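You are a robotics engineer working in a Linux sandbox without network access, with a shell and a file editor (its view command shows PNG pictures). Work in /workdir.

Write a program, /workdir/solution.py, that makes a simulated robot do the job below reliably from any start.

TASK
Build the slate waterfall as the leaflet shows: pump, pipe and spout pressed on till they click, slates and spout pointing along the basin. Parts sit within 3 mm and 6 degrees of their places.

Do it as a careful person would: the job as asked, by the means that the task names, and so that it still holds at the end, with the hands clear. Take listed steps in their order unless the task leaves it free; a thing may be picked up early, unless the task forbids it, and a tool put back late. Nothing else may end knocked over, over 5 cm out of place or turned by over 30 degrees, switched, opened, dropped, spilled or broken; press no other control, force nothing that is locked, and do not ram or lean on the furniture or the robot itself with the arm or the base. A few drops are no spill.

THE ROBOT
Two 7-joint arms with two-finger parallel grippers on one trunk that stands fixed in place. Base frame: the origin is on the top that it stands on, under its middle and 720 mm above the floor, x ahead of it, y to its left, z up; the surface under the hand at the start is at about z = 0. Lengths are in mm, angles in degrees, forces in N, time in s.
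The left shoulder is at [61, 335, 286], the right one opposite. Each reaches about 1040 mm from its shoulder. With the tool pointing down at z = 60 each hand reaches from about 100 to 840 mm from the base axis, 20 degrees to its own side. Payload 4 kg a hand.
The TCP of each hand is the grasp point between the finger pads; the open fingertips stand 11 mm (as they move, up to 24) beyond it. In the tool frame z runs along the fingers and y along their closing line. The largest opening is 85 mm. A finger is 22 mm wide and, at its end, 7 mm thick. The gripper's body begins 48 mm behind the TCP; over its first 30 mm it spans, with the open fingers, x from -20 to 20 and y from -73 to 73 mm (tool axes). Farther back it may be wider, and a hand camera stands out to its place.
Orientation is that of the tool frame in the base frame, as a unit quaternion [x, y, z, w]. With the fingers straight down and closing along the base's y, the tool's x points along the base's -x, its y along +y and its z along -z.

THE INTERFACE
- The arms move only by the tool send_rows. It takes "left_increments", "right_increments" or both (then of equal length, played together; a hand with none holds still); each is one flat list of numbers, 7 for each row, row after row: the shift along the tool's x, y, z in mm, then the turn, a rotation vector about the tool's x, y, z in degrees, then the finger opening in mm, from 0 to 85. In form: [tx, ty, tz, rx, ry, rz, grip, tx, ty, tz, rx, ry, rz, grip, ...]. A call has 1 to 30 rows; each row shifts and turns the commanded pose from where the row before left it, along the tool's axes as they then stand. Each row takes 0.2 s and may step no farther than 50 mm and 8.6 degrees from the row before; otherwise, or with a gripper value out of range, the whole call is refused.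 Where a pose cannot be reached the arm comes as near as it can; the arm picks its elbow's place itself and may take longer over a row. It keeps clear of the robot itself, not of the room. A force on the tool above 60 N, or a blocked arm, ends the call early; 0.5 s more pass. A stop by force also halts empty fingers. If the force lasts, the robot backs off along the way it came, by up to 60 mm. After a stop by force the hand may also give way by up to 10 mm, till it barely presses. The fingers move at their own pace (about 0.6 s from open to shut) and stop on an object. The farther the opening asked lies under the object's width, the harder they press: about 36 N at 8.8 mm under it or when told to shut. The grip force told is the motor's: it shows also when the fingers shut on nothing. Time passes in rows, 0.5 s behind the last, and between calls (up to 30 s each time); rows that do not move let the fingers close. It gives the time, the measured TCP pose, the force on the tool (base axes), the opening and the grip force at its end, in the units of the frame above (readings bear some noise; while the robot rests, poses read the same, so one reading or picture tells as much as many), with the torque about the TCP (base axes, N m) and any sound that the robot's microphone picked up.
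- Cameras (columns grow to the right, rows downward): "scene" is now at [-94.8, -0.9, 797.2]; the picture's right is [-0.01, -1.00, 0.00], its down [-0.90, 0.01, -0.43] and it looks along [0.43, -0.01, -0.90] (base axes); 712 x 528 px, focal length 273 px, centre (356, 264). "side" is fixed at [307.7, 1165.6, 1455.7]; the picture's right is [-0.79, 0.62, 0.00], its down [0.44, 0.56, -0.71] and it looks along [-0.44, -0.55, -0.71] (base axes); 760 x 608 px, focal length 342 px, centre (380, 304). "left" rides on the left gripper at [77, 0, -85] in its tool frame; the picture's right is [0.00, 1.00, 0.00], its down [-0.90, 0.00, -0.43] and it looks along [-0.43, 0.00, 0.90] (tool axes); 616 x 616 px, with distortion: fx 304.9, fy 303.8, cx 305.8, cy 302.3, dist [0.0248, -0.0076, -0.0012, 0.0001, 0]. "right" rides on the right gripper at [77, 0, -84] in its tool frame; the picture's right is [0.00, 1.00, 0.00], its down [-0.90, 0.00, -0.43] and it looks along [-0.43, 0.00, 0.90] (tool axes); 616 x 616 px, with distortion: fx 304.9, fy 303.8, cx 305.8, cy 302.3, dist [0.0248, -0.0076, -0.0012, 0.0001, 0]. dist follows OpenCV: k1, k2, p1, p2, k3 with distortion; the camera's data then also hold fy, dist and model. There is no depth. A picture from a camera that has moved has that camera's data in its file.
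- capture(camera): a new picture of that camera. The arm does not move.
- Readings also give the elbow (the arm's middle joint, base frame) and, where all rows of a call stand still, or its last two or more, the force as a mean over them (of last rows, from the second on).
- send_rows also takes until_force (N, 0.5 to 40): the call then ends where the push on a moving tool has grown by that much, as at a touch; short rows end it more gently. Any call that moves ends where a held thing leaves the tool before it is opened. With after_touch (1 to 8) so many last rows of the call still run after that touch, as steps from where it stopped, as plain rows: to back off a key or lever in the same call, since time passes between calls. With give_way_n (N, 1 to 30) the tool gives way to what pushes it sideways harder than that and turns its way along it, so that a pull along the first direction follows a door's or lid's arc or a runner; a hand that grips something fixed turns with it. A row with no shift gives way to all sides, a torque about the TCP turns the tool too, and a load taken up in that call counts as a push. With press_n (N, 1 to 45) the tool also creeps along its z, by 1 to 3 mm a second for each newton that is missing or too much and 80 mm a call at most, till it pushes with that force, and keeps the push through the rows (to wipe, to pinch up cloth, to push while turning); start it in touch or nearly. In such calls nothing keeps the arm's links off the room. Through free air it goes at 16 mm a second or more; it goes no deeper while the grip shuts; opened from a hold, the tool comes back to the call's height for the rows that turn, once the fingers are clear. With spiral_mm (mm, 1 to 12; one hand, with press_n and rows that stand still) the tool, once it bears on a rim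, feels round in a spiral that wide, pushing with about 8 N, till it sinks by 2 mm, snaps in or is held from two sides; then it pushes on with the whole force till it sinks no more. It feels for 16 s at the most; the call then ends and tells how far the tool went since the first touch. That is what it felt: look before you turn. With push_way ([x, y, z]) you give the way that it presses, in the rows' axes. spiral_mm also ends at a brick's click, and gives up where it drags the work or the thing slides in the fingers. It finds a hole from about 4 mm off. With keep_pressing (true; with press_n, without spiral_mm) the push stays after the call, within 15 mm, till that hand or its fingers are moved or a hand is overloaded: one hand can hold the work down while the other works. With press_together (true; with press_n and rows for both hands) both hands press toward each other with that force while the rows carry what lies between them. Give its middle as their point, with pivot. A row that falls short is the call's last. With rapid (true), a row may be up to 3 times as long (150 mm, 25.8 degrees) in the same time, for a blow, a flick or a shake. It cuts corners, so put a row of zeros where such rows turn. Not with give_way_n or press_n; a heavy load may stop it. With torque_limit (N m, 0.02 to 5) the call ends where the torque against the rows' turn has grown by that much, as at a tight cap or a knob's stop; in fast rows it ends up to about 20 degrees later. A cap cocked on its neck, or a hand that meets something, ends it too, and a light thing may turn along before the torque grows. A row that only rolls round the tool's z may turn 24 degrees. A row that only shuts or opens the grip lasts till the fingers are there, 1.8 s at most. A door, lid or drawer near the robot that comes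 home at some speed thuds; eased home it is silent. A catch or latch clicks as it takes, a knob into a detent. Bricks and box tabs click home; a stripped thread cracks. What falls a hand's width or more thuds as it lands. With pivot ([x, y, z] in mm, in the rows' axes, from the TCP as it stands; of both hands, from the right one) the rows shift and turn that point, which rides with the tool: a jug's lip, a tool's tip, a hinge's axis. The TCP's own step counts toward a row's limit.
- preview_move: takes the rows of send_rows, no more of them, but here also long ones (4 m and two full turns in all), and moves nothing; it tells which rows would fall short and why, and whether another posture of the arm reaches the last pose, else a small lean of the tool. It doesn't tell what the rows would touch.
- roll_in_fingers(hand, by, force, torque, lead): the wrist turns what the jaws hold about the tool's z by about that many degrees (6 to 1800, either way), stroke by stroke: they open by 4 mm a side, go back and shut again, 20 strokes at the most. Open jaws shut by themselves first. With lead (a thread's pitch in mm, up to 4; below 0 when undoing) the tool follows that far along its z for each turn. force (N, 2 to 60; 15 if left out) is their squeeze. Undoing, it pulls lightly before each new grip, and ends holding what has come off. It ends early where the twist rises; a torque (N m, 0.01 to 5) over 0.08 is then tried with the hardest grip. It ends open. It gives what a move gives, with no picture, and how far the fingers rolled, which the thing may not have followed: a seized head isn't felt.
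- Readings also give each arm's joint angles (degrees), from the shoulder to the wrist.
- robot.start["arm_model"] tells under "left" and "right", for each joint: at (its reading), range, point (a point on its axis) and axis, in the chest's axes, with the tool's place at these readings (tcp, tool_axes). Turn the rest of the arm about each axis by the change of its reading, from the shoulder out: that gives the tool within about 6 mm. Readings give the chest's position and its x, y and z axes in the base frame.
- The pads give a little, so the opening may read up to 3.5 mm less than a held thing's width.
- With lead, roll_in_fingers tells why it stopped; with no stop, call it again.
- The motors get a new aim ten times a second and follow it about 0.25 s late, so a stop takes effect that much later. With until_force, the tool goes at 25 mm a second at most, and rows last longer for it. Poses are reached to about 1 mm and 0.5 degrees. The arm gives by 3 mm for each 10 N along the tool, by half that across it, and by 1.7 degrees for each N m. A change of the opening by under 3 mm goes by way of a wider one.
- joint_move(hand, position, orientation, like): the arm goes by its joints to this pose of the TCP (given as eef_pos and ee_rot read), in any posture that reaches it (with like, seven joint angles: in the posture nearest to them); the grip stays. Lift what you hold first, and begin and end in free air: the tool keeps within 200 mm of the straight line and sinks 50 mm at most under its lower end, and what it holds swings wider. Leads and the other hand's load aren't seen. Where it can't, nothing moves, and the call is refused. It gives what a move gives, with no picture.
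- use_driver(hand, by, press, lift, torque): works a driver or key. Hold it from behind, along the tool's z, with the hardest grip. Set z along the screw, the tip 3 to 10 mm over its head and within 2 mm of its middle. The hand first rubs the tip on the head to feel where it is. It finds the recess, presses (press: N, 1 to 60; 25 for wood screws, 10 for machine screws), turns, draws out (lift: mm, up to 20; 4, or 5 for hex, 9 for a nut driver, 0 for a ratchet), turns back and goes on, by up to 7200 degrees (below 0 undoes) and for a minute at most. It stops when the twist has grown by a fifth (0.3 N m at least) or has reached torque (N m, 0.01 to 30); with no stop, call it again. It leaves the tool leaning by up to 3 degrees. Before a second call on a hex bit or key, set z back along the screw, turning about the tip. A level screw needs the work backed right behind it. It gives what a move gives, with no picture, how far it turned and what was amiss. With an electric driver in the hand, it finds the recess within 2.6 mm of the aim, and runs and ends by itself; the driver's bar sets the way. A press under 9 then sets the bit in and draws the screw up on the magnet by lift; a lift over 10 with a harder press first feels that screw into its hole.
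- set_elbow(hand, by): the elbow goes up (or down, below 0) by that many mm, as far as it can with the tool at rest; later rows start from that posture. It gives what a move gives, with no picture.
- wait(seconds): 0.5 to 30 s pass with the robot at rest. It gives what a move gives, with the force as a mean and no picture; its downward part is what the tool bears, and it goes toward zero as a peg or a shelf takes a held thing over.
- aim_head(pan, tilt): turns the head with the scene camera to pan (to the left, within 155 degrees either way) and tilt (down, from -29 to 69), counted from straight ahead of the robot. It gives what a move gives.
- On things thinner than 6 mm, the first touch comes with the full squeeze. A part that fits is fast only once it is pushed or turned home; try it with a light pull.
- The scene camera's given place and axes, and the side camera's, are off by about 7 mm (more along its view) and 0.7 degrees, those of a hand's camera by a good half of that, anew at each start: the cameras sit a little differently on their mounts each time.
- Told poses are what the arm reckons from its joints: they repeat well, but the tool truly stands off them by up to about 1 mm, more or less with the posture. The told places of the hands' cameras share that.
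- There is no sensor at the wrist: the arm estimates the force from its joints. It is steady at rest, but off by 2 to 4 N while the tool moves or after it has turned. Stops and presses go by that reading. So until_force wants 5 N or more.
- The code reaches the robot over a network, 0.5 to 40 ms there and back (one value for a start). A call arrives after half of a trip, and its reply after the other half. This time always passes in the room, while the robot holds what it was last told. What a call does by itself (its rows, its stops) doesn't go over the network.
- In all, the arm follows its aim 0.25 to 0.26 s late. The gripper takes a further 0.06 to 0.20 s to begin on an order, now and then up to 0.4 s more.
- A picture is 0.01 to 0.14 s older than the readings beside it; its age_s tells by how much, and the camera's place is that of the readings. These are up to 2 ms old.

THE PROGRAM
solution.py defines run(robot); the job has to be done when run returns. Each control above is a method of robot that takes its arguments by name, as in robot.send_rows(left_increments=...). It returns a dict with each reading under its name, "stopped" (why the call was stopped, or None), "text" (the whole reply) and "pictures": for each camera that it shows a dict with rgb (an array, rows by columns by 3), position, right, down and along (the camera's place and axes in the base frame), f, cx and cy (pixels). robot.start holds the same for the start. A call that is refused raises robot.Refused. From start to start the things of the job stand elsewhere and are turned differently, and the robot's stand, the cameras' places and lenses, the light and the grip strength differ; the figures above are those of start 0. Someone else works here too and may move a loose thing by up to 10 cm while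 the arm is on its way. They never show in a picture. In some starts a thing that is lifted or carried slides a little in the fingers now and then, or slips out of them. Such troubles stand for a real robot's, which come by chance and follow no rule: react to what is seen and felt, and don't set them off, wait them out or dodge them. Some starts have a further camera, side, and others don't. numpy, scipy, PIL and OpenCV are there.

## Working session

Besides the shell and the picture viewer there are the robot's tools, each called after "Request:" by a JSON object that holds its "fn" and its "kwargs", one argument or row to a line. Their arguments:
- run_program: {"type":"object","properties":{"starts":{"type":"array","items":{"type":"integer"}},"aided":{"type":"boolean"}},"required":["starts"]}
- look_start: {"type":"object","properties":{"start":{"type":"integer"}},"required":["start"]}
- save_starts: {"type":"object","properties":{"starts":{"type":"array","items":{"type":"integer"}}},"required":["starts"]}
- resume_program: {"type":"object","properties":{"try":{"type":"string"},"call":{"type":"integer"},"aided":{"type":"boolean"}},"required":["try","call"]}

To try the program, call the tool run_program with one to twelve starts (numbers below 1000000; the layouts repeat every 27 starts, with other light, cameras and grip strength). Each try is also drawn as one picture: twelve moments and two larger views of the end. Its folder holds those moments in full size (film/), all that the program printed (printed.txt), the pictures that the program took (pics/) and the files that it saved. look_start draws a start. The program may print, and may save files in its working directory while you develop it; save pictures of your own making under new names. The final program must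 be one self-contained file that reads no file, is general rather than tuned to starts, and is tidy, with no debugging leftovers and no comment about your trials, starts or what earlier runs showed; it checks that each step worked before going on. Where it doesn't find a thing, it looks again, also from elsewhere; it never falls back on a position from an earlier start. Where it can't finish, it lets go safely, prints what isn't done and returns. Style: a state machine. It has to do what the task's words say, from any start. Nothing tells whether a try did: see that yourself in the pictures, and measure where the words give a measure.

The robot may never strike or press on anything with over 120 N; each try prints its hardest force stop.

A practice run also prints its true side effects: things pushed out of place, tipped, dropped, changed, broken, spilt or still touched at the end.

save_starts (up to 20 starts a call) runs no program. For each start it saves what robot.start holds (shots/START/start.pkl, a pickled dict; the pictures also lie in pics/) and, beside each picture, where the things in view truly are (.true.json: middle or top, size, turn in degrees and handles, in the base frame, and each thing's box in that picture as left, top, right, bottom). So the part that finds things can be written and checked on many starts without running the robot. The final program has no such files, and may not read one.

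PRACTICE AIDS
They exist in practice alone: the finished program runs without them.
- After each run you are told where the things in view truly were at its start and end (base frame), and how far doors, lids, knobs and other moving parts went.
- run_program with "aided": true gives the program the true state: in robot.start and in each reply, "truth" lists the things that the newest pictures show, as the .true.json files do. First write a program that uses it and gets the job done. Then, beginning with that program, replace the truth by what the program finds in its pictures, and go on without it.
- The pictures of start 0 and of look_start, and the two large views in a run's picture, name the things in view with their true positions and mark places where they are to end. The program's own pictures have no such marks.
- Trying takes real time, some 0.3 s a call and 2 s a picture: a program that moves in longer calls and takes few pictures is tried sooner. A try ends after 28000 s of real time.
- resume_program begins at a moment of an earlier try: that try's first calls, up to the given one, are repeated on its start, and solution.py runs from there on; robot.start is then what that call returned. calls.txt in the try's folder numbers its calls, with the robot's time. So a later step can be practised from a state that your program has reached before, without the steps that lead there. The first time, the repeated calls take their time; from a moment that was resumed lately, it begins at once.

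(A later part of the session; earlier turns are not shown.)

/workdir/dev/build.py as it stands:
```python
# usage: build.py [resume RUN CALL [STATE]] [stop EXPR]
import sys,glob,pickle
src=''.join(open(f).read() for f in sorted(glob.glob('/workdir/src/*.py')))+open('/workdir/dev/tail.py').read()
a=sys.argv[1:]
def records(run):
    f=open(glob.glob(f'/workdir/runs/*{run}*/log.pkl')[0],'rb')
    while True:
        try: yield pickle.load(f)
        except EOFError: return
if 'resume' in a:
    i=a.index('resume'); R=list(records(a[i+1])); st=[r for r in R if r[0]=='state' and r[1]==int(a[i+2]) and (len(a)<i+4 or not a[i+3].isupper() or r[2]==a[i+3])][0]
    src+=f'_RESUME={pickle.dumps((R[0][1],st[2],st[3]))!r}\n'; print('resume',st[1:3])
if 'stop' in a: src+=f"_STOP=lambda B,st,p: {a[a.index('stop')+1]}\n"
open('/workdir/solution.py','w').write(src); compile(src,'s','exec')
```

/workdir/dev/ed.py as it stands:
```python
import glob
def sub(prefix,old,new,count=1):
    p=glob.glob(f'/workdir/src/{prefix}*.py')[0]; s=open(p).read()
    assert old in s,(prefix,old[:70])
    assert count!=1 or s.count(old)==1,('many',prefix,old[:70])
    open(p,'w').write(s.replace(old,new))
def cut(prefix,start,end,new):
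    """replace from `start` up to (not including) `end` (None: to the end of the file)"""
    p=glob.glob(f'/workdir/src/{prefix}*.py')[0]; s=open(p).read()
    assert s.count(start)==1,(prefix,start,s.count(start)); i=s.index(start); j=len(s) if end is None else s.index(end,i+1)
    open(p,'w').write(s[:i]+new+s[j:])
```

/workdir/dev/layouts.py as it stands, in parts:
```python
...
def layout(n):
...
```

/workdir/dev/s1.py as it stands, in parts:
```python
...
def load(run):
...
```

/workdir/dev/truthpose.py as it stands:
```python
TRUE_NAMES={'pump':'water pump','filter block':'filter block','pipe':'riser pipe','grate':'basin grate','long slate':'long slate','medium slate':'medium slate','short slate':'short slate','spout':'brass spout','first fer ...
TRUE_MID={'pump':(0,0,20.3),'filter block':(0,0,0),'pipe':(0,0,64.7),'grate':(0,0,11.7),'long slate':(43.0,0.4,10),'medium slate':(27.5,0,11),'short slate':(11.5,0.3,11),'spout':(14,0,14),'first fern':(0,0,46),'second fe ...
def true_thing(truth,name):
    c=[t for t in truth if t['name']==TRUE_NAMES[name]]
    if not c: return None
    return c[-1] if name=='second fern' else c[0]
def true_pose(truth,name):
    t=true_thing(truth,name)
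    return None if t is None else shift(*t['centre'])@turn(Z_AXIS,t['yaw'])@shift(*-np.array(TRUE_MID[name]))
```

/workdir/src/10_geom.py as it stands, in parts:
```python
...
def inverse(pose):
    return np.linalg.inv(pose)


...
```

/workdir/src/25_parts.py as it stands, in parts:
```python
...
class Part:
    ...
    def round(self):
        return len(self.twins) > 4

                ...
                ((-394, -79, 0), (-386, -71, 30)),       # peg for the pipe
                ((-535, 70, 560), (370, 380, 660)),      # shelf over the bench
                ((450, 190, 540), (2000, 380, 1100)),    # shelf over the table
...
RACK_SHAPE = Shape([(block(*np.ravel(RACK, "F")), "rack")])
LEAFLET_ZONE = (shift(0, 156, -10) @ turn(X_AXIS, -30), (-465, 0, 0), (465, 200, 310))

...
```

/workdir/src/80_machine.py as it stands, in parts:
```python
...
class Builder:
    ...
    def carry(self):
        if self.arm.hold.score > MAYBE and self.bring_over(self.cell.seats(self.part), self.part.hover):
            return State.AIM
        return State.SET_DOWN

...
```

```bash
cd /workdir/dev; cat > d3.py <<'E'
from layouts import *
D={}
for n in range(27):
    board,_=layout(n)
    for f in [g for k in range(n,300,27) for g in glob.glob(f'/workdir/shots/{k}/pics/*.true.json')]:
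        for t in json.load(open(f))['things']:
            if 'centre' in t and t['name'] not in TRUE_NAMES.values(): D.setdefault(t['name'],{}).setdefault(tuple((carry(inverse(board),t['centre'])/10).round().astype(int).tolist()),set()).add(n); D[t['name']]['size']=t.get('size')
for k,v in D.items():
    s=v.pop('size'); c=np.array(list(v))*10
    if (abs(c[:,0]).min()<800): print(k,s,len(v),c.min(0),c.max(0))
E
python3 d3.py
```

```text
wooden shirt tray [250.0, 290.0, 18.0] 1 [ 50 220 600] [ 50 220 600]
slate waterfall board [850.0, 280.0, 32.0] 1 [ 0  0 10] [ 0  0 10]
slate waterfall leaflet [420.0, 193.0, 265.0] 5 [100 250 120] [180 260 120]
folded yellow t-shirt [189.0, 229.0, 21.0] 2 [ 50 220 610] [ 50 220 630]
yellow t-shirt None 1 [-250  260   20] [-250  260   20]
kitchen timer [62.0, 62.0, 34.0] 1 [-580  210  170] [-580  210  170]
dial None 1 [-580  210  200] [-580  210  200]
kitchen scale tare button None 1 [-590 -160  170] [-590 -160  170]
kitchen scale [170.0, 220.0, 18.0] 1 [-640  -80  160] [-640  -80  160]
```

```bash
cd /workdir/dev; cat > e1.py <<'E'
from ed import *
sub('25','(-465, 0, 0), (465, 200, 310))','(-135, 0, 0), (415, 200, 310))')
sub('25','''                ((-535, 70, 560)''','''                ((-365, 168, -10), (-135, 375, 62)),     # cloth behind the board
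                ((-535, 70, 560)''')
E
python3 e1.py; sed -i 's/)>=8$/)>=22/' tail.py; tail -2 tail.py; python3 mc.py 139; python3 build.py
```

```text
_RESUME=None
_STOP=lambda B,st,p: sum(q.setbacks for q in [B.cell.basin]+B.cell.kit)>=22
139 L11 grate [-354.   21.] yaw -29 tilt 0: P:r1  [1s]
```

Request:
{"fn": "run_program", "kwargs": {
  "starts": [61,64,65,69,78,55,56,58,59,60,67,70],
  "aided": true
}}

```text
start 61: the program ran to its end; ended at 1022 s after 527 calls; force stops 0; side effects: none; picture: runs/015_start61/film.png
truly, at the start (base frame, mm): filter block middle [175.0, 93.0, 12.0], turned -144.0 degrees; basin grate middle [402.0, 345.0, 22.0], turned -90.0 degrees; long slate middle [198.0, -298.0, 19.0], turned 169.0 degrees; medium slate middle [347.0, -188.0, 21.0], turned -90.0 degrees; short slate middle [431.0, -172.0, 21.0], turned -90.0 degrees; potted button fern middle [424.0, -97.0, 56.0], turned 20.0 degrees; potted button fern middle [322.0, -440.0, 42.0], turned 75.0 degrees; water pump middle [184.0, 358.0, 25.0], turned 64.0 degrees; riser pipe middle [272.0, 415.0, 75.0], turned -90.0 degrees; brass spout middle [437.0, -316.0, 24.0], turned -23.0 degrees; wooden shirt tray middle [565.0, -25.0, 609.0], turned -90.0 degrees; waterfall basin middle [347.0, 110.0, 38.0], turned -90.0 degrees; folded yellow t-shirt middle [568.0, -28.0, 637.0], turned -89.0 degrees; slate waterfall board middle [347.0, 25.0, 16.0], turned -90.0 degrees; slate waterfall leaflet middle [602.0, -115.0, 133.0], turned -90.0 degrees
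truly, at the end (base frame, mm): basin grate middle [348.0, 109.0, 70.0], turned -90.0 degrees; long slate middle [365.0, 121.0, 91.0], turned -90.0 degrees; medium slate middle [366.0, 138.0, 112.0], turned -90.0 degrees; short slate middle [365.0, 153.0, 134.0], turned -90.0 degrees; potted button fern middle [307.0, 168.0, 83.0], turned 94.0 degrees; potted button fern middle [308.0, 48.0, 83.0], turned -165.0 degrees; water pump middle [365.0, 165.0, 38.0], turned 90.0 degrees; riser pipe middle [365.0, 165.0, 111.0], turned 100.0 degrees; brass spout middle [366.0, 151.0, 177.0], turned -86.0 degrees; plant guide card middle [-76.0, -781.0, 109.0], turned -158.0 degrees; clip jar lid middle [-126.0, -865.0, 159.0], turned to 220.0 degrees (shut 0.0, open 220.0); planting stick middle [-17.0, -879.0, 159.0], turned -158.0 degrees; crumpled paper towel middle [-58.0, -876.0, 129.0], turned -168.0 degrees; clip jar middle [-40.0, -868.0, 123.0], turned 88.0 degrees; paper napkin middle [-95.0, -808.0, 40.0], its own corners [[-15.0, -719.0, 40.0], [-185.0, -727.0, 40.0], [-176.0, -897.0, 40.0], [-6.0, -888.0, 40.0]], 100% lying open; kitchen scale middle [270.0, 670.0, 169.0], turned -90.0 degrees
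truly, parts that move: dial turns from 0 (shut) to 355 (open) degrees: 0 at the start, 0 to 0 on the way, 0 at the end; clip jar lid turns from 0 (shut) to 220 (open) degrees: 220 at the start, 220 to 220 on the way, 220 at the end; kitchen scale tare button slides from 0 (shut) to 2 (open) mm: -0 at the start, -0 to -0 on the way, -0 at the end; saucers drawer slides from 0 (shut) to 270 (open) mm: 0 at the start, 0 to 0 on the way, 0 at the end; clip jar clip turns from 0 (shut) to 150 (open) degrees: 150 at the start, 150 to 150 on the way, 150 at the end
#223 CARRY: the pipe slipped out of the fingers
#527 The waterfall is built.
#527 t=1022 pics=160 cpu=247 real=2251

start 64: the program ran to its end; ended at 945 s after 495 calls; force stops 0; side effects: none; picture: runs/015_start64/film.png
truly, at the start (base frame, mm): filter block middle [177.0, 380.0, 27.0], turned -42.0 degrees; basin grate middle [352.0, 345.0, 22.0], turned -90.0 degrees; long slate middle [213.0, -205.0, 20.0], turned -90.0 degrees; medium slate middle [297.0, -188.0, 21.0], turned -90.0 degrees; short slate middle [410.0, -371.0, 21.0], turned -108.0 degrees; potted button fern middle [160.0, -348.0, 56.0], turned 154.0 degrees; potted button fern middle [396.0, -152.0, 56.0], turned 61.0 degrees; water pump middle [122.0, 52.0, 20.0], turned -116.0 degrees; riser pipe middle [222.0, 415.0, 75.0], turned -90.0 degrees; brass spout middle [307.0, -392.0, 24.0], turned 20.0 degrees; yellow t-shirt middle [560.0, 279.0, 32.0], its own corners (two of the hem, then the upper outer ends) [[481.0, 275.0, 1.0], [553.0, 283.0, 1.0], [609.0, 181.0, 1.0], [505.0, 356.0, 1.0]], the middle of its top edge [644.0, 257.0, 5.0], 20% lying open; plant guide card middle [333.0, -771.0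, 109.0], turned 172.0 degrees; kitchen timer middle [510.0, 600.0, 177.0], turned -90.0 degrees; dial middle [510.0, 600.0, 208.0], turned to 0.0 degrees (shut 0.0, open 355.0); planting stick middle [377.0, -888.0, 159.0], turned -143.0 degrees; long tweezers middle [365.0, -892.0, 165.0], turned -142.0 degrees
truly, at the end (base frame, mm): filter block middle [315.0, 122.0, 35.0], turned -90.0 degrees; basin grate middle [297.0, 109.0, 70.0], turned -90.0 degrees; long slate middle [315.0, 120.0, 91.0], turned -90.0 degrees; medium slate middle [315.0, 138.0, 112.0], turned -90.0 degrees; short slate middle [315.0, 154.0, 134.0], turned -90.0 degrees; potted button fern middle [257.0, 169.0, 83.0], turned -22.0 degrees; potted button fern middle [257.0, 48.0, 83.0], turned 95.0 degrees; water pump middle [315.0, 165.0, 38.0], turned -90.0 degrees; brass spout middle [315.0, 151.0, 177.0], turned -90.0 degrees; plant guide card middle [-125.0, -781.0, 109.0], turned -158.0 degrees; kitchen scale middle [220.0, 670.0, 169.0], turned -90.0 degrees; clip jar middle [-89.0, -868.0, 123.0], turned 88.0 degrees; crumpled paper towel middle [-107.0, -876.0, 129.0], turned -168.0 degrees; paper napkin middle [-145.0, -808.0, 40.0], its own corners [[-65.0, -719.0, 40.0], [-234.0, -728.0, 40.0], [-225.0, -897.0, 40.0], [-56.0, -888.0, 40.0]], 100% lying open; plastic beaker middle [-271.0, -844.0, 81.0], turned -180.0 degrees; saucers drawer middle [155.0, 759.0, 15.0], slid to 0.0 (shut 0.0, open 270.0)
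truly, parts that move: dial turns from 0 (shut) to 355 (open) degrees: 0 at the start, 0 to 0 on the way, 0 at the end; clip jar lid turns from 0 (shut) to 220 (open) degrees: 220 at the start, 220 to 220 on the way, 220 at the end; kitchen scale tare button slides from 0 (shut) to 2 (open) mm: -0 at the start, -0 to -0 on the way, -0 at the end; saucers drawer slides from 0 (shut) to 270 (open) mm: 0 at the start, 0 to 0 on the way, 0 at the end
#145 LOWER: the filter block does not show in the fingers
#495 The waterfall is built.
#495 t=944 pics=153 cpu=165 real=2070

start 65: the program ran to its end; ended at 1000 s after 491 calls; force stops 0; side effects: none; picture: runs/015_start65/film.png
truly, at the start (base frame, mm): filter block middle [180.0, 363.0, 12.0], turned -28.0 degrees; basin grate middle [402.0, 345.0, 22.0], turned -90.0 degrees; long slate middle [263.0, -205.0, 20.0], turned -90.0 degrees; medium slate middle [216.0, -361.0, 21.0], turned 53.0 degrees; short slate middle [172.0, -143.0, 16.0], turned -171.0 degrees; potted button fern middle [163.0, -211.0, 46.0], turned 35.0 degrees; potted button fern middle [433.0, -390.0, 56.0], turned -124.0 degrees; water pump middle [168.0, 131.0, 20.0], turned -147.0 degrees; riser pipe middle [272.0, 415.0, 75.0], turned -90.0 degrees; brass spout middle [466.0, -73.0, 24.0], turned 80.0 degrees; wooden shirt tray middle [565.0, -25.0, 609.0], turned -90.0 degrees; waterfall basin middle [347.0, 110.0, 38.0], turned -90.0 degrees; folded yellow t-shirt middle [568.0, -28.0, 637.0], turned -89.0 degrees; slate waterfall leaflet middle [602.0, -115.0, 133.0], turned -90.0 degrees; slate waterfall board middle [347.0, 25.0, 16.0], turned -90.0 degrees; yellow t-shirt middle [610.0, 279.0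, 32.0], its own corners (two of the hem, then the upper outer ends) [[531.0, 275.0, 1.0], [603.0, 283.0, 1.0], [659.0, 181.0, 1.0], [555.0, 356.0, 1.0]], the middle of its top edge [694.0, 257.0, 5.0], 20% lying open
truly, at the end (base frame, mm): basin grate middle [348.0, 110.0, 70.0], turned -90.0 degrees; long slate middle [366.0, 121.0, 91.0], turned -90.0 degrees; medium slate middle [366.0, 138.0, 112.0], turned -90.0 degrees; short slate middle [365.0, 152.0, 134.0], turned -90.0 degrees; potted button fern middle [308.0, 169.0, 83.0], turned -114.0 degrees; potted button fern middle [308.0, 48.0, 83.0], turned -84.0 degrees; water pump middle [365.0, 165.0, 38.0], turned -90.0 degrees; riser pipe middle [365.0, 165.0, 111.0], turned 145.0 degrees; brass spout middle [365.0, 151.0, 177.0], turned -89.0 degrees; plant guide card middle [-76.0, -781.0, 109.0], turned -158.0 degrees; long tweezers middle [-28.0, -879.0, 165.0], turned -159.0 degrees; planting stick middle [-17.0, -879.0, 159.0], turned -158.0 degrees; crumpled paper towel middle [-58.0, -876.0, 129.0], turned -168.0 degrees; clip jar middle [-40.0, -868.0, 123.0], turned 88.0 degrees; paper napkin middle [-95.0, -808.0, 40.0], its own corners [[-15.0, -719.0, 40.0], [-185.0, -727.0, 40.0], [-176.0, -897.0, 40.0], [-6.0, -888.0, 40.0]], 100% lying open; kitchen scale middle [270.0, 670.0, 169.0], turned -90.0 degrees
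truly, parts that move: dial turns from 0 (shut) to 355 (open) degrees: 0 at the start, 0 to 0 on the way, 0 at the end; saucers drawer slides from 0 (shut) to 270 (open) mm: 0 at the start, 0 to 0 on the way, 0 at the end; kitchen scale tare button slides from 0 (shut) to 2 (open) mm: -0 at the start, -0 to -0 on the way, -0 at the end; clip jar lid turns from 0 (shut) to 220 (open) degrees: 220 at the start, 220 to 220 on the way, 220 at the end; clip jar clip turns from 0 (shut) to 150 (open) degrees: 150 at the start, 150 to 150 on the way, 150 at the end
#60 PICK: the pump slipped out of the fingers
#383 the spout is not on its seat
#491 The waterfall is built.
#491 t=1000 pics=148 cpu=244 real=2272

start 69: the program ran to its end; ended at 839 s after 445 calls; force stops 0; side effects: none; picture: runs/015_start69/film.png
truly, at the start (base frame, mm): filter block middle [208.0, 350.0, 27.0], turned 54.0 degrees; basin grate middle [402.0, 345.0, 22.0], turned -90.0 degrees; long slate middle [263.0, -205.0, 20.0], turned -90.0 degrees; medium slate middle [447.0, -145.0, 21.0], turned -96.0 degrees; short slate middle [180.0, -309.0, 17.0], turned -28.0 degrees; potted button fern middle [429.0, -420.0, 46.0], turned 91.0 degrees; potted button fern middle [438.0, -46.0, 56.0], turned 7.0 degrees; water pump middle [214.0, 435.0, 30.0], turned -56.0 degrees; riser pipe middle [272.0, 415.0, 75.0], turned -90.0 degrees; brass spout middle [415.0, -354.0, 24.0], turned 83.0 degrees; waterfall basin middle [347.0, 110.0, 38.0], turned -90.0 degrees; wooden shirt tray middle [565.0, -25.0, 609.0], turned -90.0 degrees; slate waterfall board middle [347.0, 25.0, 16.0], turned -90.0 degrees; slate waterfall leaflet middle [602.0, -115.0, 133.0], turned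 -90.0 degrees; folded yellow t-shirt middle [568.0, -28.0, 637.0], turned -89.0 degrees; yellow t-shirt middle [610.0, 279.0, 32.0], its own corners (two of the hem, then the upper outer ends) [[531.0, 275.0, 1.0], [603.0, 283.0, 1.0], [659.0, 181.0, 1.0], [555.0, 356.0, 1.0]], the middle of its top edge [694.0, 257.0, 5.0], 20% lying open
truly, at the end (base frame, mm): basin grate middle [347.0, 109.0, 70.0], turned -90.0 degrees; long slate middle [365.0, 121.0, 91.0], turned -90.0 degrees; medium slate middle [365.0, 138.0, 112.0], turned -90.0 degrees; short slate middle [365.0, 154.0, 134.0], turned -90.0 degrees; potted button fern middle [308.0, 48.0, 83.0], turned -151.0 degrees; potted button fern middle [307.0, 168.0, 83.0], turned 75.0 degrees; riser pipe middle [365.0, 165.0, 111.0], turned 145.0 degrees; brass spout middle [365.0, 151.0, 177.0], turned -91.0 degrees; plant guide card middle [-75.0, -781.0, 109.0], turned -158.0 degrees; clip jar middle [-39.0, -868.0, 123.0], turned 88.0 degrees; paper napkin middle [-95.0, -808.0, 40.0], its own corners [[-15.0, -719.0, 40.0], [-184.0, -728.0, 40.0], [-175.0, -897.0, 40.0], [-6.0, -888.0, 40.0]], 100% lying open; kitchen scale middle [270.0, 670.0, 169.0], turned -90.0 degrees; plastic beaker middle [-221.0, -844.0, 81.0], turned -180.0 degrees; saucers drawer middle [205.0, 759.0, 15.0], slid to 0.0 (shut 0.0, open 270.0); plastic beaker middle [222.0, -834.0, 81.0], turned -180.0 degrees
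truly, parts that move: dial turns from 0 (shut) to 355 (open) degrees: 0 at the start, 0 to 0 on the way, 0 at the end; kitchen scale tare button slides from 0 (shut) to 2 (open) mm: -0 at the start, -0 to -0 on the way, -0 at the end; saucers drawer slides from 0 (shut) to 270 (open) mm: 0 at the start, 0 to 0 on the way, 0 at the end
#445 The waterfall is built.
#445 t=839 pics=143 cpu=159 real=1820

start 78: the program ran to its end; ended at 901 s after 473 calls; force stops 0; side effects: none; picture: runs/015_start78/film.png
truly, at the start (base frame, mm): filter block middle [189.0, 442.0, 22.0], turned -80.0 degrees; basin grate middle [402.0, 345.0, 22.0], turned -90.0 degrees; long slate middle [263.0, -205.0, 20.0], turned -90.0 degrees; medium slate middle [347.0, -188.0, 21.0], turned -90.0 degrees; short slate middle [454.0, -105.0, 21.0], turned -93.0 degrees; potted button fern middle [456.0, -350.0, 56.0], turned -27.0 degrees; potted button fern middle [189.0, -357.0, 46.0], turned -6.0 degrees; water pump middle [187.0, 256.0, 20.0], turned -95.0 degrees; riser pipe middle [272.0, 415.0, 75.0], turned -90.0 degrees; brass spout middle [362.0, -397.0, 24.0], turned -1.0 degrees; slate waterfall board middle [347.0, 25.0, 16.0], turned -90.0 degrees; waterfall basin middle [347.0, 110.0, 38.0], turned -90.0 degrees; slate waterfall leaflet middle [602.0, -115.0, 133.0], turned -90.0 degrees; yellow t-shirt middle [610.0, 279.0, 32.0], its own corners (two of the hem, then the upper outer ends) [[531.0, 275.0, 1.0], [603.0, 283.0, 1.0], [659.0, 181.0, 1.0], [555.0, 356.0, 1.0]], the middle of its top edge [694.0, 257.0, 5.0], 20% lying open; wooden shirt tray middle [565.0, -25.0, 609.0], turned -90.0 degrees; folded yellow t-shirt middle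 [566.0, -25.0, 616.0], turned -91.0 degrees
truly, at the end (base frame, mm): filter block middle [365.0, 122.0, 35.0], turned -90.0 degrees; basin grate middle [347.0, 109.0, 70.0], turned -90.0 degrees; long slate middle [365.0, 121.0, 91.0], turned -90.0 degrees; medium slate middle [366.0, 137.0, 112.0], turned -90.0 degrees; short slate middle [365.0, 153.0, 134.0], turned -90.0 degrees; potted button fern middle [307.0, 168.0, 83.0], turned -166.0 degrees; potted button fern middle [307.0, 48.0, 83.0], turned -40.0 degrees; water pump middle [365.0, 165.0, 38.0], turned -90.0 degrees; riser pipe middle [365.0, 165.0, 111.0], turned 145.0 degrees; brass spout middle [365.0, 151.0, 177.0], turned -90.0 degrees; plant guide card middle [-75.0, -781.0, 109.0], turned -158.0 degrees; clip jar lid middle [-125.0, -865.0, 159.0], turned to 220.0 degrees (shut 0.0, open 220.0); long tweezers middle [-28.0, -879.0, 165.0], turned -159.0 degrees; planting stick middle [-17.0, -879.0, 159.0], turned -158.0 degrees; clip jar clip middle [29.0, -870.0, 162.0], turned to 150.0 degrees (shut 0.0, open 150.0); crumpled paper towel middle [-57.0, -876.0, 129.0], turned -168.0 degrees
truly, parts that move: dial turns from 0 (shut) to 355 (open) degrees: 0 at the start, 0 to 0 on the way, 0 at the end; clip jar lid turns from 0 (shut) to 220 (open) degrees: 220 at the start, 220 to 220 on the way, 220 at the end; clip jar clip turns from 0 (shut) to 150 (open) degrees: 150 at the start, 150 to 150 on the way, 150 at the end; saucers drawer slides from 0 (shut) to 270 (open) mm: 0 at the start, 0 to 0 on the way, 0 at the end
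#473 The waterfall is built.
#473 t=901 pics=147 cpu=166 real=1961

start 55: the program ran to its end; ended at 761 s after 284 calls; force stops 0; side effects: none; picture: runs/015_start55/film.png
truly, at the start (base frame, mm): filter block middle [248.0, 327.0, 27.0], turned -56.0 degrees; basin grate middle [402.0, 345.0, 22.0], turned -90.0 degrees; long slate middle [263.0, -205.0, 20.0], turned -90.0 degrees; medium slate middle [188.0, -369.0, 18.0], turned 165.0 degrees; short slate middle [437.0, -388.0, 21.0], turned 83.0 degrees; potted button fern middle [170.0, -127.0, 46.0], turned 176.0 degrees; potted button fern middle [165.0, -225.0, 46.0], turned 51.0 degrees; water pump middle [177.0, 314.0, 20.0], turned -164.0 degrees; riser pipe middle [272.0, 415.0, 75.0], turned -90.0 degrees; brass spout middle [343.0, -260.0, 24.0], turned 164.0 degrees; waterfall basin middle [347.0, 110.0, 38.0], turned -90.0 degrees; wooden shirt tray middle [565.0, -25.0, 609.0], turned -90.0 degrees; folded yellow t-shirt middle [566.0, -25.0, 616.0], turned -91.0 degrees; folded yellow t-shirt middle [568.0, -28.0, 637.0], turned -89.0 degrees; slate waterfall leaflet middle [602.0, -115.0, 133.0], turned -90.0 degrees; slate waterfall board middle [347.0, 25.0, 16.0], turned -90.0 degrees
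truly, at the end (base frame, mm): filter block middle [248.0, 327.0, 27.0], turned -56.0 degrees; basin grate middle [402.0, 345.0, 22.0], turned -90.0 degrees; long slate middle [263.0, -205.0, 20.0], turned -90.0 degrees; medium slate middle [188.0, -369.0, 18.0], turned 165.0 degrees; short slate middle [437.0, -388.0, 21.0], turned 83.0 degrees; potted button fern middle [170.0, -127.0, 46.0], turned 176.0 degrees; potted button fern middle [165.0, -225.0, 46.0], turned 51.0 degrees; water pump middle [177.0, 314.0, 20.0], turned -164.0 degrees; riser pipe middle [272.0, 415.0, 75.0], turned -90.0 degrees; brass spout middle [343.0, -260.0, 24.0], turned 164.0 degrees; plant guide card middle [-76.0, -781.0, 109.0], turned -158.0 degrees; waterfall basin middle [347.0, 110.0, 38.0], turned -90.0 degrees; long tweezers middle [-28.0, -879.0, 165.0], turned -159.0 degrees; planting stick middle [-17.0, -879.0, 159.0], turned -158.0 degrees; kitchen scale middle [270.0, 670.0, 169.0], turned -90.0 degrees; clip jar middle [-40.0, -868.0, 123.0], turned 88.0 degrees
truly, parts that move: dial turns from 0 (shut) to 355 (open) degrees: 0 at the start, 0 to 0 on the way, 0 at the end; clip jar lid turns from 0 (shut) to 220 (open) degrees: 220 at the start, 220 to 220 on the way, 220 at the end
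#27 SURVEY: the left hand's pictures of the basin disagree
#53 SURVEY: the left hand's pictures of the basin disagree
#79 SURVEY: the left hand's pictures of the basin disagree
#111 SURVEY: the left hand's pictures of the basin disagree
#142 SURVEY: the left hand's pictures of the basin disagree
#167 SURVEY: the left hand's pictures of the basin disagree
#199 SURVEY: the left hand's pictures of the basin disagree
#224 SURVEY: the left hand's pictures of the basin disagree
#256 SURVEY: the left hand's pictures of the basin disagree
#281 SURVEY: the left hand's pictures of the basin disagree
#284 Not done: pump, filter block, pipe, grate, long slate, medium slate, short slate, spout, first fern, second fern.
#284 t=761 pics=100 cpu=96 real=1228

start 56: the program ran to its end; ended at 839 s after 426 calls; force stops 0; side effects: none; picture: runs/015_start56/film.png
truly, at the start (base frame, mm): filter block middle [177.0, 172.0, 17.0], turned -1.0 degrees; basin grate middle [402.0, 345.0, 22.0], turned -90.0 degrees; long slate middle [263.0, -205.0, 20.0], turned -90.0 degrees; medium slate middle [347.0, -188.0, 21.0], turned -90.0 degrees; short slate middle [449.0, -189.0, 21.0], turned -31.0 degrees; potted button fern middle [182.0, -216.0, 46.0], turned 174.0 degrees; potted button fern middle [399.0, -419.0, 46.0], turned -167.0 degrees; water pump middle [187.0, 357.0, 26.0], turned 140.0 degrees; riser pipe middle [272.0, 415.0, 75.0], turned -90.0 degrees; brass spout middle [463.0, -67.0, 24.0], turned -67.0 degrees; wooden shirt tray middle [565.0, -25.0, 609.0], turned -90.0 degrees; waterfall basin middle [347.0, 110.0, 38.0], turned -90.0 degrees; folded yellow t-shirt middle [566.0, -25.0, 616.0], turned -91.0 degrees; folded yellow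 t-shirt middle [568.0, -28.0, 637.0], turned -89.0 degrees; slate waterfall leaflet middle [602.0, -115.0, 133.0], turned -90.0 degrees; slate waterfall board middle [347.0, 25.0, 16.0], turned -90.0 degrees
truly, at the end (base frame, mm): filter block middle [366.0, 122.0, 35.0], turned 90.0 degrees; basin grate middle [347.0, 109.0, 70.0], turned -90.0 degrees; long slate middle [366.0, 121.0, 91.0], turned -90.0 degrees; medium slate middle [365.0, 137.0, 112.0], turned -90.0 degrees; short slate middle [366.0, 153.0, 134.0], turned -90.0 degrees; potted button fern middle [307.0, 169.0, 83.0], turned 43.0 degrees; potted button fern middle [307.0, 48.0, 83.0], turned -58.0 degrees; water pump middle [365.0, 165.0, 38.0], turned 90.0 degrees; riser pipe middle [365.0, 165.0, 111.0], turned 141.0 degrees; brass spout middle [365.0, 151.0, 177.0], turned -90.0 degrees; plant guide card middle [-76.0, -781.0, 109.0], turned -158.0 degrees; long tweezers middle [-28.0, -879.0, 165.0], turned -159.0 degrees; planting stick middle [-17.0, -879.0, 159.0], turned -158.0 degrees; clip jar clip middle [29.0, -870.0, 162.0], turned to 150.0 degrees (shut 0.0, open 150.0); clip jar middle [-40.0, -868.0, 123.0], turned 88.0 degrees; paper napkin middle [-95.0, -808.0, 40.0], its own corners [[-15.0, -719.0, 40.0], [-185.0, -727.0, 40.0], [-176.0, -897.0, 40.0], [-6.0, -888.0, 40.0]], 100% lying open
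truly, parts that move: dial turns from 0 (shut) to 355 (open) degrees: 0 at the start, 0 to 0 on the way, 0 at the end; clip jar clip turns from 0 (shut) to 150 (open) degrees: 150 at the start, 150 to 150 on the way, 150 at the end; saucers drawer slides from 0 (shut) to 270 (open) mm: 0 at the start, 0 to 0 on the way, 0 at the end; clip jar lid turns from 0 (shut) to 220 (open) degrees: 220 at the start, 220 to 220 on the way, 220 at the end; kitchen scale tare button slides from 0 (shut) to 2 (open) mm: -0 at the start, -0 to -0 on the way, -0 at the end
#426 The waterfall is built.
#426 t=839 pics=134 cpu=142 real=1861

start 58: the program ran to its end; ended at 863 s after 456 calls; force stops 0; side effects: none; picture: runs/015_start58/film.png
truly, at the start (base frame, mm): filter block middle [208.0, 385.0, 27.0], turned -4.0 degrees; basin grate middle [402.0, 345.0, 22.0], turned -90.0 degrees; long slate middle [177.0, -64.0, 10.0], turned -85.0 degrees; medium slate middle [347.0, -188.0, 21.0], turned -90.0 degrees; short slate middle [399.0, -410.0, 19.0], turned 146.0 degrees; potted button fern middle [374.0, -278.0, 56.0], turned -117.0 degrees; potted button fern middle [208.0, -309.0, 56.0], turned 82.0 degrees; water pump middle [173.0, 104.0, 20.0], turned 154.0 degrees; riser pipe middle [272.0, 415.0, 75.0], turned -90.0 degrees; brass spout middle [456.0, -4.0, 24.0], turned -101.0 degrees; waterfall basin middle [347.0, 110.0, 38.0], turned -90.0 degrees; wooden shirt tray middle [565.0, -25.0, 609.0], turned -90.0 degrees; folded yellow t-shirt middle [566.0, -25.0, 616.0], turned -91.0 degrees; slate waterfall leaflet middle [602.0, -115.0, 133.0], turned -90.0 degrees; slate waterfall board middle [347.0, 25.0, 16.0], turned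 -90.0 degrees; folded yellow t-shirt middle [568.0, -28.0, 637.0], turned -89.0 degrees
truly, at the end (base frame, mm): filter block middle [365.0, 122.0, 35.0], turned -90.0 degrees; basin grate middle [347.0, 109.0, 70.0], turned -90.0 degrees; long slate middle [365.0, 121.0, 91.0], turned -90.0 degrees; medium slate middle [365.0, 137.0, 112.0], turned -90.0 degrees; short slate middle [365.0, 153.0, 134.0], turned -90.0 degrees; potted button fern middle [307.0, 48.0, 83.0], turned -91.0 degrees; potted button fern middle [307.0, 168.0, 83.0], turned -77.0 degrees; riser pipe middle [365.0, 165.0, 111.0], turned 146.0 degrees; brass spout middle [365.0, 151.0, 177.0], turned -91.0 degrees; plant guide card middle [-76.0, -781.0, 109.0], turned -158.0 degrees; crumpled paper towel middle [-58.0, -876.0, 129.0], turned -168.0 degrees; clip jar middle [-40.0, -868.0, 123.0], turned 88.0 degrees; paper napkin middle [-95.0, -808.0, 40.0], its own corners [[-15.0, -719.0, 40.0], [-185.0, -727.0, 40.0], [-176.0, -897.0, 40.0], [-6.0, -888.0, 40.0]], 100% lying open; kitchen scale middle [270.0, 670.0, 169.0], turned -90.0 degrees; plastic beaker middle [-221.0, -844.0, 81.0], turned 180.0 degrees; saucers drawer middle [205.0, 759.0, 15.0], slid to 0.0 (shut 0.0, open 270.0)
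truly, parts that move: dial turns from 0 (shut) to 355 (open) degrees: 0 at the start, 0 to 0 on the way, 0 at the end; kitchen scale tare button slides from 0 (shut) to 2 (open) mm: -0 at the start, -0 to -0 on the way, -0 at the end; clip jar lid turns from 0 (shut) to 220 (open) degrees: 220 at the start, 220 to 220 on the way, 220 at the end; saucers drawer slides from 0 (shut) to 270 (open) mm: 0 at the start, 0 to 0 on the way, 0 at the end; clip jar clip turns from 0 (shut) to 150 (open) degrees: 150 at the start, 150 to 150 on the way, 150 at the end
#60 PICK: the pump is no longer where it was
#456 The waterfall is built.
#456 t=863 pics=148 cpu=153 real=1851

start 59: the program ran to its end; ended at 798 s after 408 calls; force stops 0; side effects: none; picture: runs/015_start59/film.png
truly, at the start (base frame, mm): filter block middle [460.0, 175.0, 27.0], turned 156.0 degrees; basin grate middle [402.0, 345.0, 22.0], turned -90.0 degrees; long slate middle [263.0, -205.0, 20.0], turned -90.0 degrees; medium slate middle [165.0, -134.0, 11.0], turned -76.0 degrees; short slate middle [412.0, -158.0, 21.0], turned -81.0 degrees; potted button fern middle [262.0, -417.0, 46.0], turned 114.0 degrees; potted button fern middle [434.0, -374.0, 56.0], turned -85.0 degrees; water pump middle [163.0, 276.0, 20.0], turned -70.0 degrees; riser pipe middle [272.0, 415.0, 75.0], turned -90.0 degrees; brass spout middle [462.0, -314.0, 24.0], turned 20.0 degrees; wooden shirt tray middle [565.0, -25.0, 609.0], turned -90.0 degrees; waterfall basin middle [347.0, 110.0, 38.0], turned -90.0 degrees; folded yellow t-shirt middle [566.0, -25.0, 616.0], turned -91.0 degrees; folded yellow t-shirt middle [568.0, -28.0, 637.0], turned -89.0 degrees; slate waterfall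 leaflet middle [602.0, -115.0, 133.0], turned -90.0 degrees; slate waterfall board middle [347.0, 25.0, 16.0], turned -90.0 degrees
truly, at the end (base frame, mm): filter block middle [366.0, 122.0, 35.0], turned 90.0 degrees; basin grate middle [348.0, 109.0, 70.0], turned -90.0 degrees; long slate middle [366.0, 121.0, 91.0], turned -90.0 degrees; medium slate middle [366.0, 137.0, 112.0], turned -90.0 degrees; short slate middle [366.0, 153.0, 134.0], turned -90.0 degrees; potted button fern middle [308.0, 48.0, 83.0], turned -149.0 degrees; potted button fern middle [308.0, 168.0, 83.0], turned 112.0 degrees; water pump middle [365.0, 165.0, 38.0], turned 90.0 degrees; riser pipe middle [365.0, 165.0, 111.0], turned 139.0 degrees; brass spout middle [365.0, 151.0, 177.0], turned -90.0 degrees; plant guide card middle [-75.0, -781.0, 109.0], turned -158.0 degrees; long tweezers middle [-28.0, -879.0, 165.0], turned -159.0 degrees; planting stick middle [-17.0, -879.0, 159.0], turned -158.0 degrees; crumpled paper towel middle [-57.0, -876.0, 129.0], turned -168.0 degrees; clip jar middle [-39.0, -868.0, 123.0], turned 88.0 degrees; paper napkin middle [-95.0, -808.0, 40.0], its own corners [[-15.0, -719.0, 40.0], [-184.0, -728.0, 40.0], [-175.0, -897.0, 40.0], [-6.0, -888.0, 40.0]], 100% lying open
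truly, parts that move: dial turns from 0 (shut) to 355 (open) degrees: 0 at the start, 0 to 0 on the way, 0 at the end; saucers drawer slides from 0 (shut) to 270 (open) mm: 0 at the start, 0 to 0 on the way, 0 at the end; kitchen scale tare button slides from 0 (shut) to 2 (open) mm: -0 at the start, -0 to -0 on the way, -0 at the end
#408 The waterfall is built.
#408 t=798 pics=133 cpu=141 real=1833

start 60: the program ran to its end; ended at 808 s after 405 calls; force stops 0; side effects: none; picture: runs/015_start60/film.png
truly, at the start (base frame, mm): filter block middle [166.0, 232.0, 17.0], turned -173.0 degrees; basin grate middle [402.0, 345.0, 22.0], turned -90.0 degrees; long slate middle [263.0, -205.0, 20.0], turned -90.0 degrees; medium slate middle [415.0, -216.0, 21.0], turned 59.0 degrees; short slate middle [167.0, 15.0, 11.0], turned 60.0 degrees; potted button fern middle [184.0, -76.0, 46.0], turned 65.0 degrees; potted button fern middle [190.0, -318.0, 46.0], turned -158.0 degrees; water pump middle [178.0, 290.0, 20.0], turned 76.0 degrees; riser pipe middle [272.0, 415.0, 75.0], turned -90.0 degrees; brass spout middle [427.0, -373.0, 24.0], turned 55.0 degrees; waterfall basin middle [347.0, 110.0, 38.0], turned -90.0 degrees; wooden shirt tray middle [565.0, -25.0, 609.0], turned -90.0 degrees; folded yellow t-shirt middle [566.0, -25.0, 616.0], turned -91.0 degrees; folded yellow t-shirt middle [568.0, -28.0, 637.0], turned -89.0 degrees; slate waterfall board middle [347.0, 25.0, 16.0], turned -90.0 degrees; slate waterfall leaflet middle [601.0, -160.0, 133.0], turned -90.0 degrees
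truly, at the end (base frame, mm): filter block middle [365.0, 122.0, 35.0], turned -90.0 degrees; basin grate middle [347.0, 109.0, 70.0], turned -90.0 degrees; long slate middle [365.0, 121.0, 91.0], turned -90.0 degrees; medium slate middle [365.0, 137.0, 112.0], turned -90.0 degrees; short slate middle [365.0, 154.0, 134.0], turned -90.0 degrees; potted button fern middle [307.0, 168.0, 83.0], turned 151.0 degrees; potted button fern middle [307.0, 48.0, 83.0], turned -171.0 degrees; water pump middle [365.0, 165.0, 38.0], turned 90.0 degrees; riser pipe middle [365.0, 165.0, 111.0], turned 145.0 degrees; brass spout middle [365.0, 151.0, 177.0], turned -90.0 degrees; plant guide card middle [-75.0, -781.0, 109.0], turned -158.0 degrees; clip jar lid middle [-125.0, -865.0, 159.0], turned to 220.0 degrees (shut 0.0, open 220.0); long tweezers middle [-28.0, -879.0, 165.0], turned -159.0 degrees; planting stick middle [-17.0, -879.0, 159.0], turned -158.0 degrees; clip jar clip middle [29.0, -870.0, 162.0], turned to 150.0 degrees (shut 0.0, open 150.0); crumpled paper towel middle [-57.0, -876.0, 129.0], turned -168.0 degrees
truly, parts that move: dial turns from 0 (shut) to 355 (open) degrees: 0 at the start, 0 to 0 on the way, 0 at the end; clip jar lid turns from 0 (shut) to 220 (open) degrees: 220 at the start, 220 to 220 on the way, 220 at the end; clip jar clip turns from 0 (shut) to 150 (open) degrees: 150 at the start, 150 to 150 on the way, 150 at the end; saucers drawer slides from 0 (shut) to 270 (open) mm: 0 at the start, 0 to 0 on the way, 0 at the end; kitchen scale tare button slides from 0 (shut) to 2 (open) mm: -0 at the start, -0 to -0 on the way, -0 at the end
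#405 The waterfall is built.
#405 t=808 pics=129 cpu=127 real=1726

start 67: the program ran to its end; ended at 819 s after 431 calls; force stops 0; side effects: none; picture: runs/015_start67/film.png
truly, at the start (base frame, mm): filter block middle [235.0, 362.0, 27.0], turned 6.0 degrees; basin grate middle [402.0, 345.0, 22.0], turned -90.0 degrees; long slate middle [263.0, -205.0, 20.0], turned -90.0 degrees; medium slate middle [347.0, -188.0, 21.0], turned -90.0 degrees; short slate middle [171.0, -226.0, 11.0], turned -127.0 degrees; potted button fern middle [318.0, -415.0, 46.0], turned -44.0 degrees; potted button fern middle [447.0, -184.0, 56.0], turned -46.0 degrees; water pump middle [462.0, 173.0, 30.0], turned -154.0 degrees; riser pipe middle [272.0, 415.0, 75.0], turned -90.0 degrees; brass spout middle [462.0, -46.0, 24.0], turned -95.0 degrees; wooden shirt tray middle [565.0, -25.0, 609.0], turned -90.0 degrees; folded yellow t-shirt middle [566.0, -25.0, 616.0], turned -91.0 degrees; folded yellow t-shirt middle [568.0, -28.0, 637.0], turned -89.0 degrees; waterfall basin middle [347.0, 110.0, 38.0], turned -90.0 degrees; slate waterfall leaflet middle [602.0, -115.0, 133.0], turned -90.0 degrees; slate waterfall board middle [347.0, 25.0, 16.0], turned -90.0 degrees
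truly, at the end (base frame, mm): filter block middle [366.0, 122.0, 35.0], turned 90.0 degrees; basin grate middle [347.0, 109.0, 70.0], turned -90.0 degrees; long slate middle [365.0, 121.0, 91.0], turned -90.0 degrees; medium slate middle [365.0, 136.0, 112.0], turned -90.0 degrees; short slate middle [365.0, 154.0, 134.0], turned -91.0 degrees; potted button fern middle [306.0, 48.0, 83.0], turned 64.0 degrees; potted button fern middle [306.0, 169.0, 83.0], turned 2.0 degrees; riser pipe middle [365.0, 165.0, 111.0], turned 139.0 degrees; brass spout middle [365.0, 151.0, 177.0], turned -90.0 degrees; plant guide card middle [-75.0, -781.0, 109.0], turned -158.0 degrees; clip jar lid middle [-125.0, -865.0, 159.0], turned to 220.0 degrees (shut 0.0, open 220.0); crumpled paper towel middle [-57.0, -876.0, 129.0], turned -168.0 degrees; clip jar middle [-39.0, -868.0, 123.0], turned 88.0 degrees; paper napkin middle [-95.0, -808.0, 40.0], its own corners [[-15.0, -719.0, 40.0], [-184.0, -728.0, 40.0], [-175.0, -897.0, 40.0], [-6.0, -888.0, 40.0]], 100% lying open; kitchen scale middle [270.0, 670.0, 169.0], turned -90.0 degrees; plastic beaker middle [-221.0, -844.0, 81.0], turned -180.0 degrees
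truly, parts that move: dial turns from 0 (shut) to 355 (open) degrees: 0 at the start, 0 to 0 on the way, 0 at the end; clip jar lid turns from 0 (shut) to 220 (open) degrees: 220 at the start, 220 to 220 on the way, 220 at the end; kitchen scale tare button slides from 0 (shut) to 2 (open) mm: -0 at the start, -0 to -0 on the way, -0 at the end; saucers drawer slides from 0 (shut) to 270 (open) mm: 0 at the start, 0 to 0 on the way, 0 at the end
#211 CARRY: the long slate slipped out of the fingers
#431 The waterfall is built.
#431 t=818 pics=137 cpu=142 real=1738

start 70: the program ran to its end; ended at 924 s after 490 calls; force stops 0; side effects: none; picture: runs/015_start70/film.png
truly, at the start (base frame, mm): filter block middle [225.0, 445.0, 27.0], turned 92.0 degrees; basin grate middle [402.0, 345.0, 22.0], turned -90.0 degrees; long slate middle [263.0, -205.0, 20.0], turned -90.0 degrees; medium slate middle [347.0, -188.0, 21.0], turned -90.0 degrees; short slate middle [466.0, 162.0, 21.0], turned 101.0 degrees; potted button fern middle [445.0, -349.0, 56.0], turned -48.0 degrees; potted button fern middle [466.0, -92.0, 56.0], turned -151.0 degrees; water pump middle [212.0, 317.0, 30.0], turned 89.0 degrees; riser pipe middle [272.0, 415.0, 75.0], turned -90.0 degrees; brass spout middle [323.0, -406.0, 14.0], turned 135.0 degrees; slate waterfall leaflet middle [602.0, -115.0, 133.0], turned -90.0 degrees; kitchen scale tare button middle [184.0, 615.0, 179.0], slid to -0.0 (shut 0.0, open 2.0); dial middle [560.0, 600.0, 208.0], turned to 0.0 degrees (shut 0.0, open 355.0); kitchen scale middle [270.0, 670.0, 169.0], turned -90.0 degrees; kitchen timer middle [560.0, 600.0, 177.0], turned -90.0 degrees; slate waterfall board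 middle [347.0, 25.0, 16.0], turned -90.0 degrees
truly, at the end (base frame, mm): basin grate middle [347.0, 109.0, 70.0], turned -90.0 degrees; long slate middle [364.0, 121.0, 91.0], turned -90.0 degrees; medium slate middle [365.0, 137.0, 112.0], turned -90.0 degrees; short slate middle [365.0, 153.0, 134.0], turned -90.0 degrees; potted button fern middle [307.0, 48.0, 83.0], turned -13.0 degrees; potted button fern middle [307.0, 168.0, 83.0], turned -105.0 degrees; water pump middle [365.0, 165.0, 38.0], turned 90.0 degrees; riser pipe middle [365.0, 165.0, 111.0], turned -153.0 degrees; brass spout middle [365.0, 151.0, 177.0], turned -91.0 degrees; plant guide card middle [-75.0, -781.0, 109.0], turned -158.0 degrees; long tweezers middle [-28.0, -879.0, 165.0], turned -159.0 degrees; planting stick middle [-17.0, -879.0, 159.0], turned -158.0 degrees; crumpled paper towel middle [-57.0, -876.0, 129.0], turned -168.0 degrees; clip jar middle [-39.0, -868.0, 123.0], turned 88.0 degrees; paper napkin middle [-95.0, -808.0, 40.0], its own corners [[-15.0, -719.0, 40.0], [-184.0, -728.0, 40.0], [-175.0, -897.0, 40.0], [-6.0, -888.0, 40.0]], 100% lying open; kitchen scale middle [270.0, 670.0, 169.0], turned -90.0 degrees
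truly, parts that move: kitchen scale tare button slides from 0 (shut) to 2 (open) mm: -0 at the start, -0 to -0 on the way, -0 at the end; dial turns from 0 (shut) to 355 (open) degrees: 0 at the start, 0 to 0 on the way, 0 at the end; saucers drawer slides from 0 (shut) to 270 (open) mm: 0 at the start, 0 to 0 on the way, 0 at the end; clip jar lid turns from 0 (shut) to 220 (open) degrees: 220 at the start, 220 to 220 on the way, 220 at the end
#267 PICK: the medium slate is no longer where it was
#490 The waterfall is built.
#490 t=924 pics=153 cpu=163 real=2096
```

```bash
cd /workdir; ls; ls src dev runs; wc -l src/*.py
```

```text
dev
dump.py
dump2.py
pics
runs
shots
solution.py
src
start0
dev:
b1.py
ba.py
build.py
col.py
common.py
d1.py
d2.py
d3.py
e1.py
ed.py
exp3.py
exp4.py
explore2.py
fake.py
g1.py
g2.py
g3.py
g4.py
g5.py
held.py
hreg.py
layouts.py
mc.py
mont.py
mount1.pkl
moved.py
o0.py
o1.py
o2.py
o3.py
p1.py
par.sh
pl.py
pl2.py
q1.py
q2.py
q3.py
q4.py
q5.py
q6.py
q7.py
q8.py
q9.py
r3.sh
replay.py
s1.py
s2.py
s3.py
s4.py
slides.sh
t1.py
t2.py
t3.py
t4.py
t5.py
t6.py
tail.py
tr.sh
truthpose.py
xlib.py

runs:
003_start1
004_start1
005_start1
006_start19
007_start34
007_start39
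007_start45
007_start50
008_start19
008_start25
009_start0
009_start12
010_start54
010_start61
010_start66
011_start54
011_start57
011_start61
011_start63
011_start68
011_start77
012_start57
012_start61
012_start62
012_start63
012_start64
012_start65
012_start69
012_start72
012_start76
012_start78
014_start64
015_start55
015_start56
015_start58
015_start59
015_start60
015_start61
015_start64
015_start65
015_start67
015_start69
015_start70
015_start78

src:
00_head.py
10_geom.py
20_shapes.py
25_parts.py
30_camera.py
35_fit.py
37_find.py
40_kin.py
50_arm.py
60_plan.py
70_cell.py
75_planner.py
80_machine.py
    48 src/00_head.py
    86 src/10_geom.py
   119 src/20_shapes.py
   245 src/25_parts.py
   129 src/30_camera.py
   161 src/35_fit.py
   209 src/37_find.py
   160 src/40_kin.py
   266 src/50_arm.py
    88 src/60_plan.py
   248 src/70_cell.py
   137 src/75_planner.py
   424 src/80_machine.py
  2320 total
```

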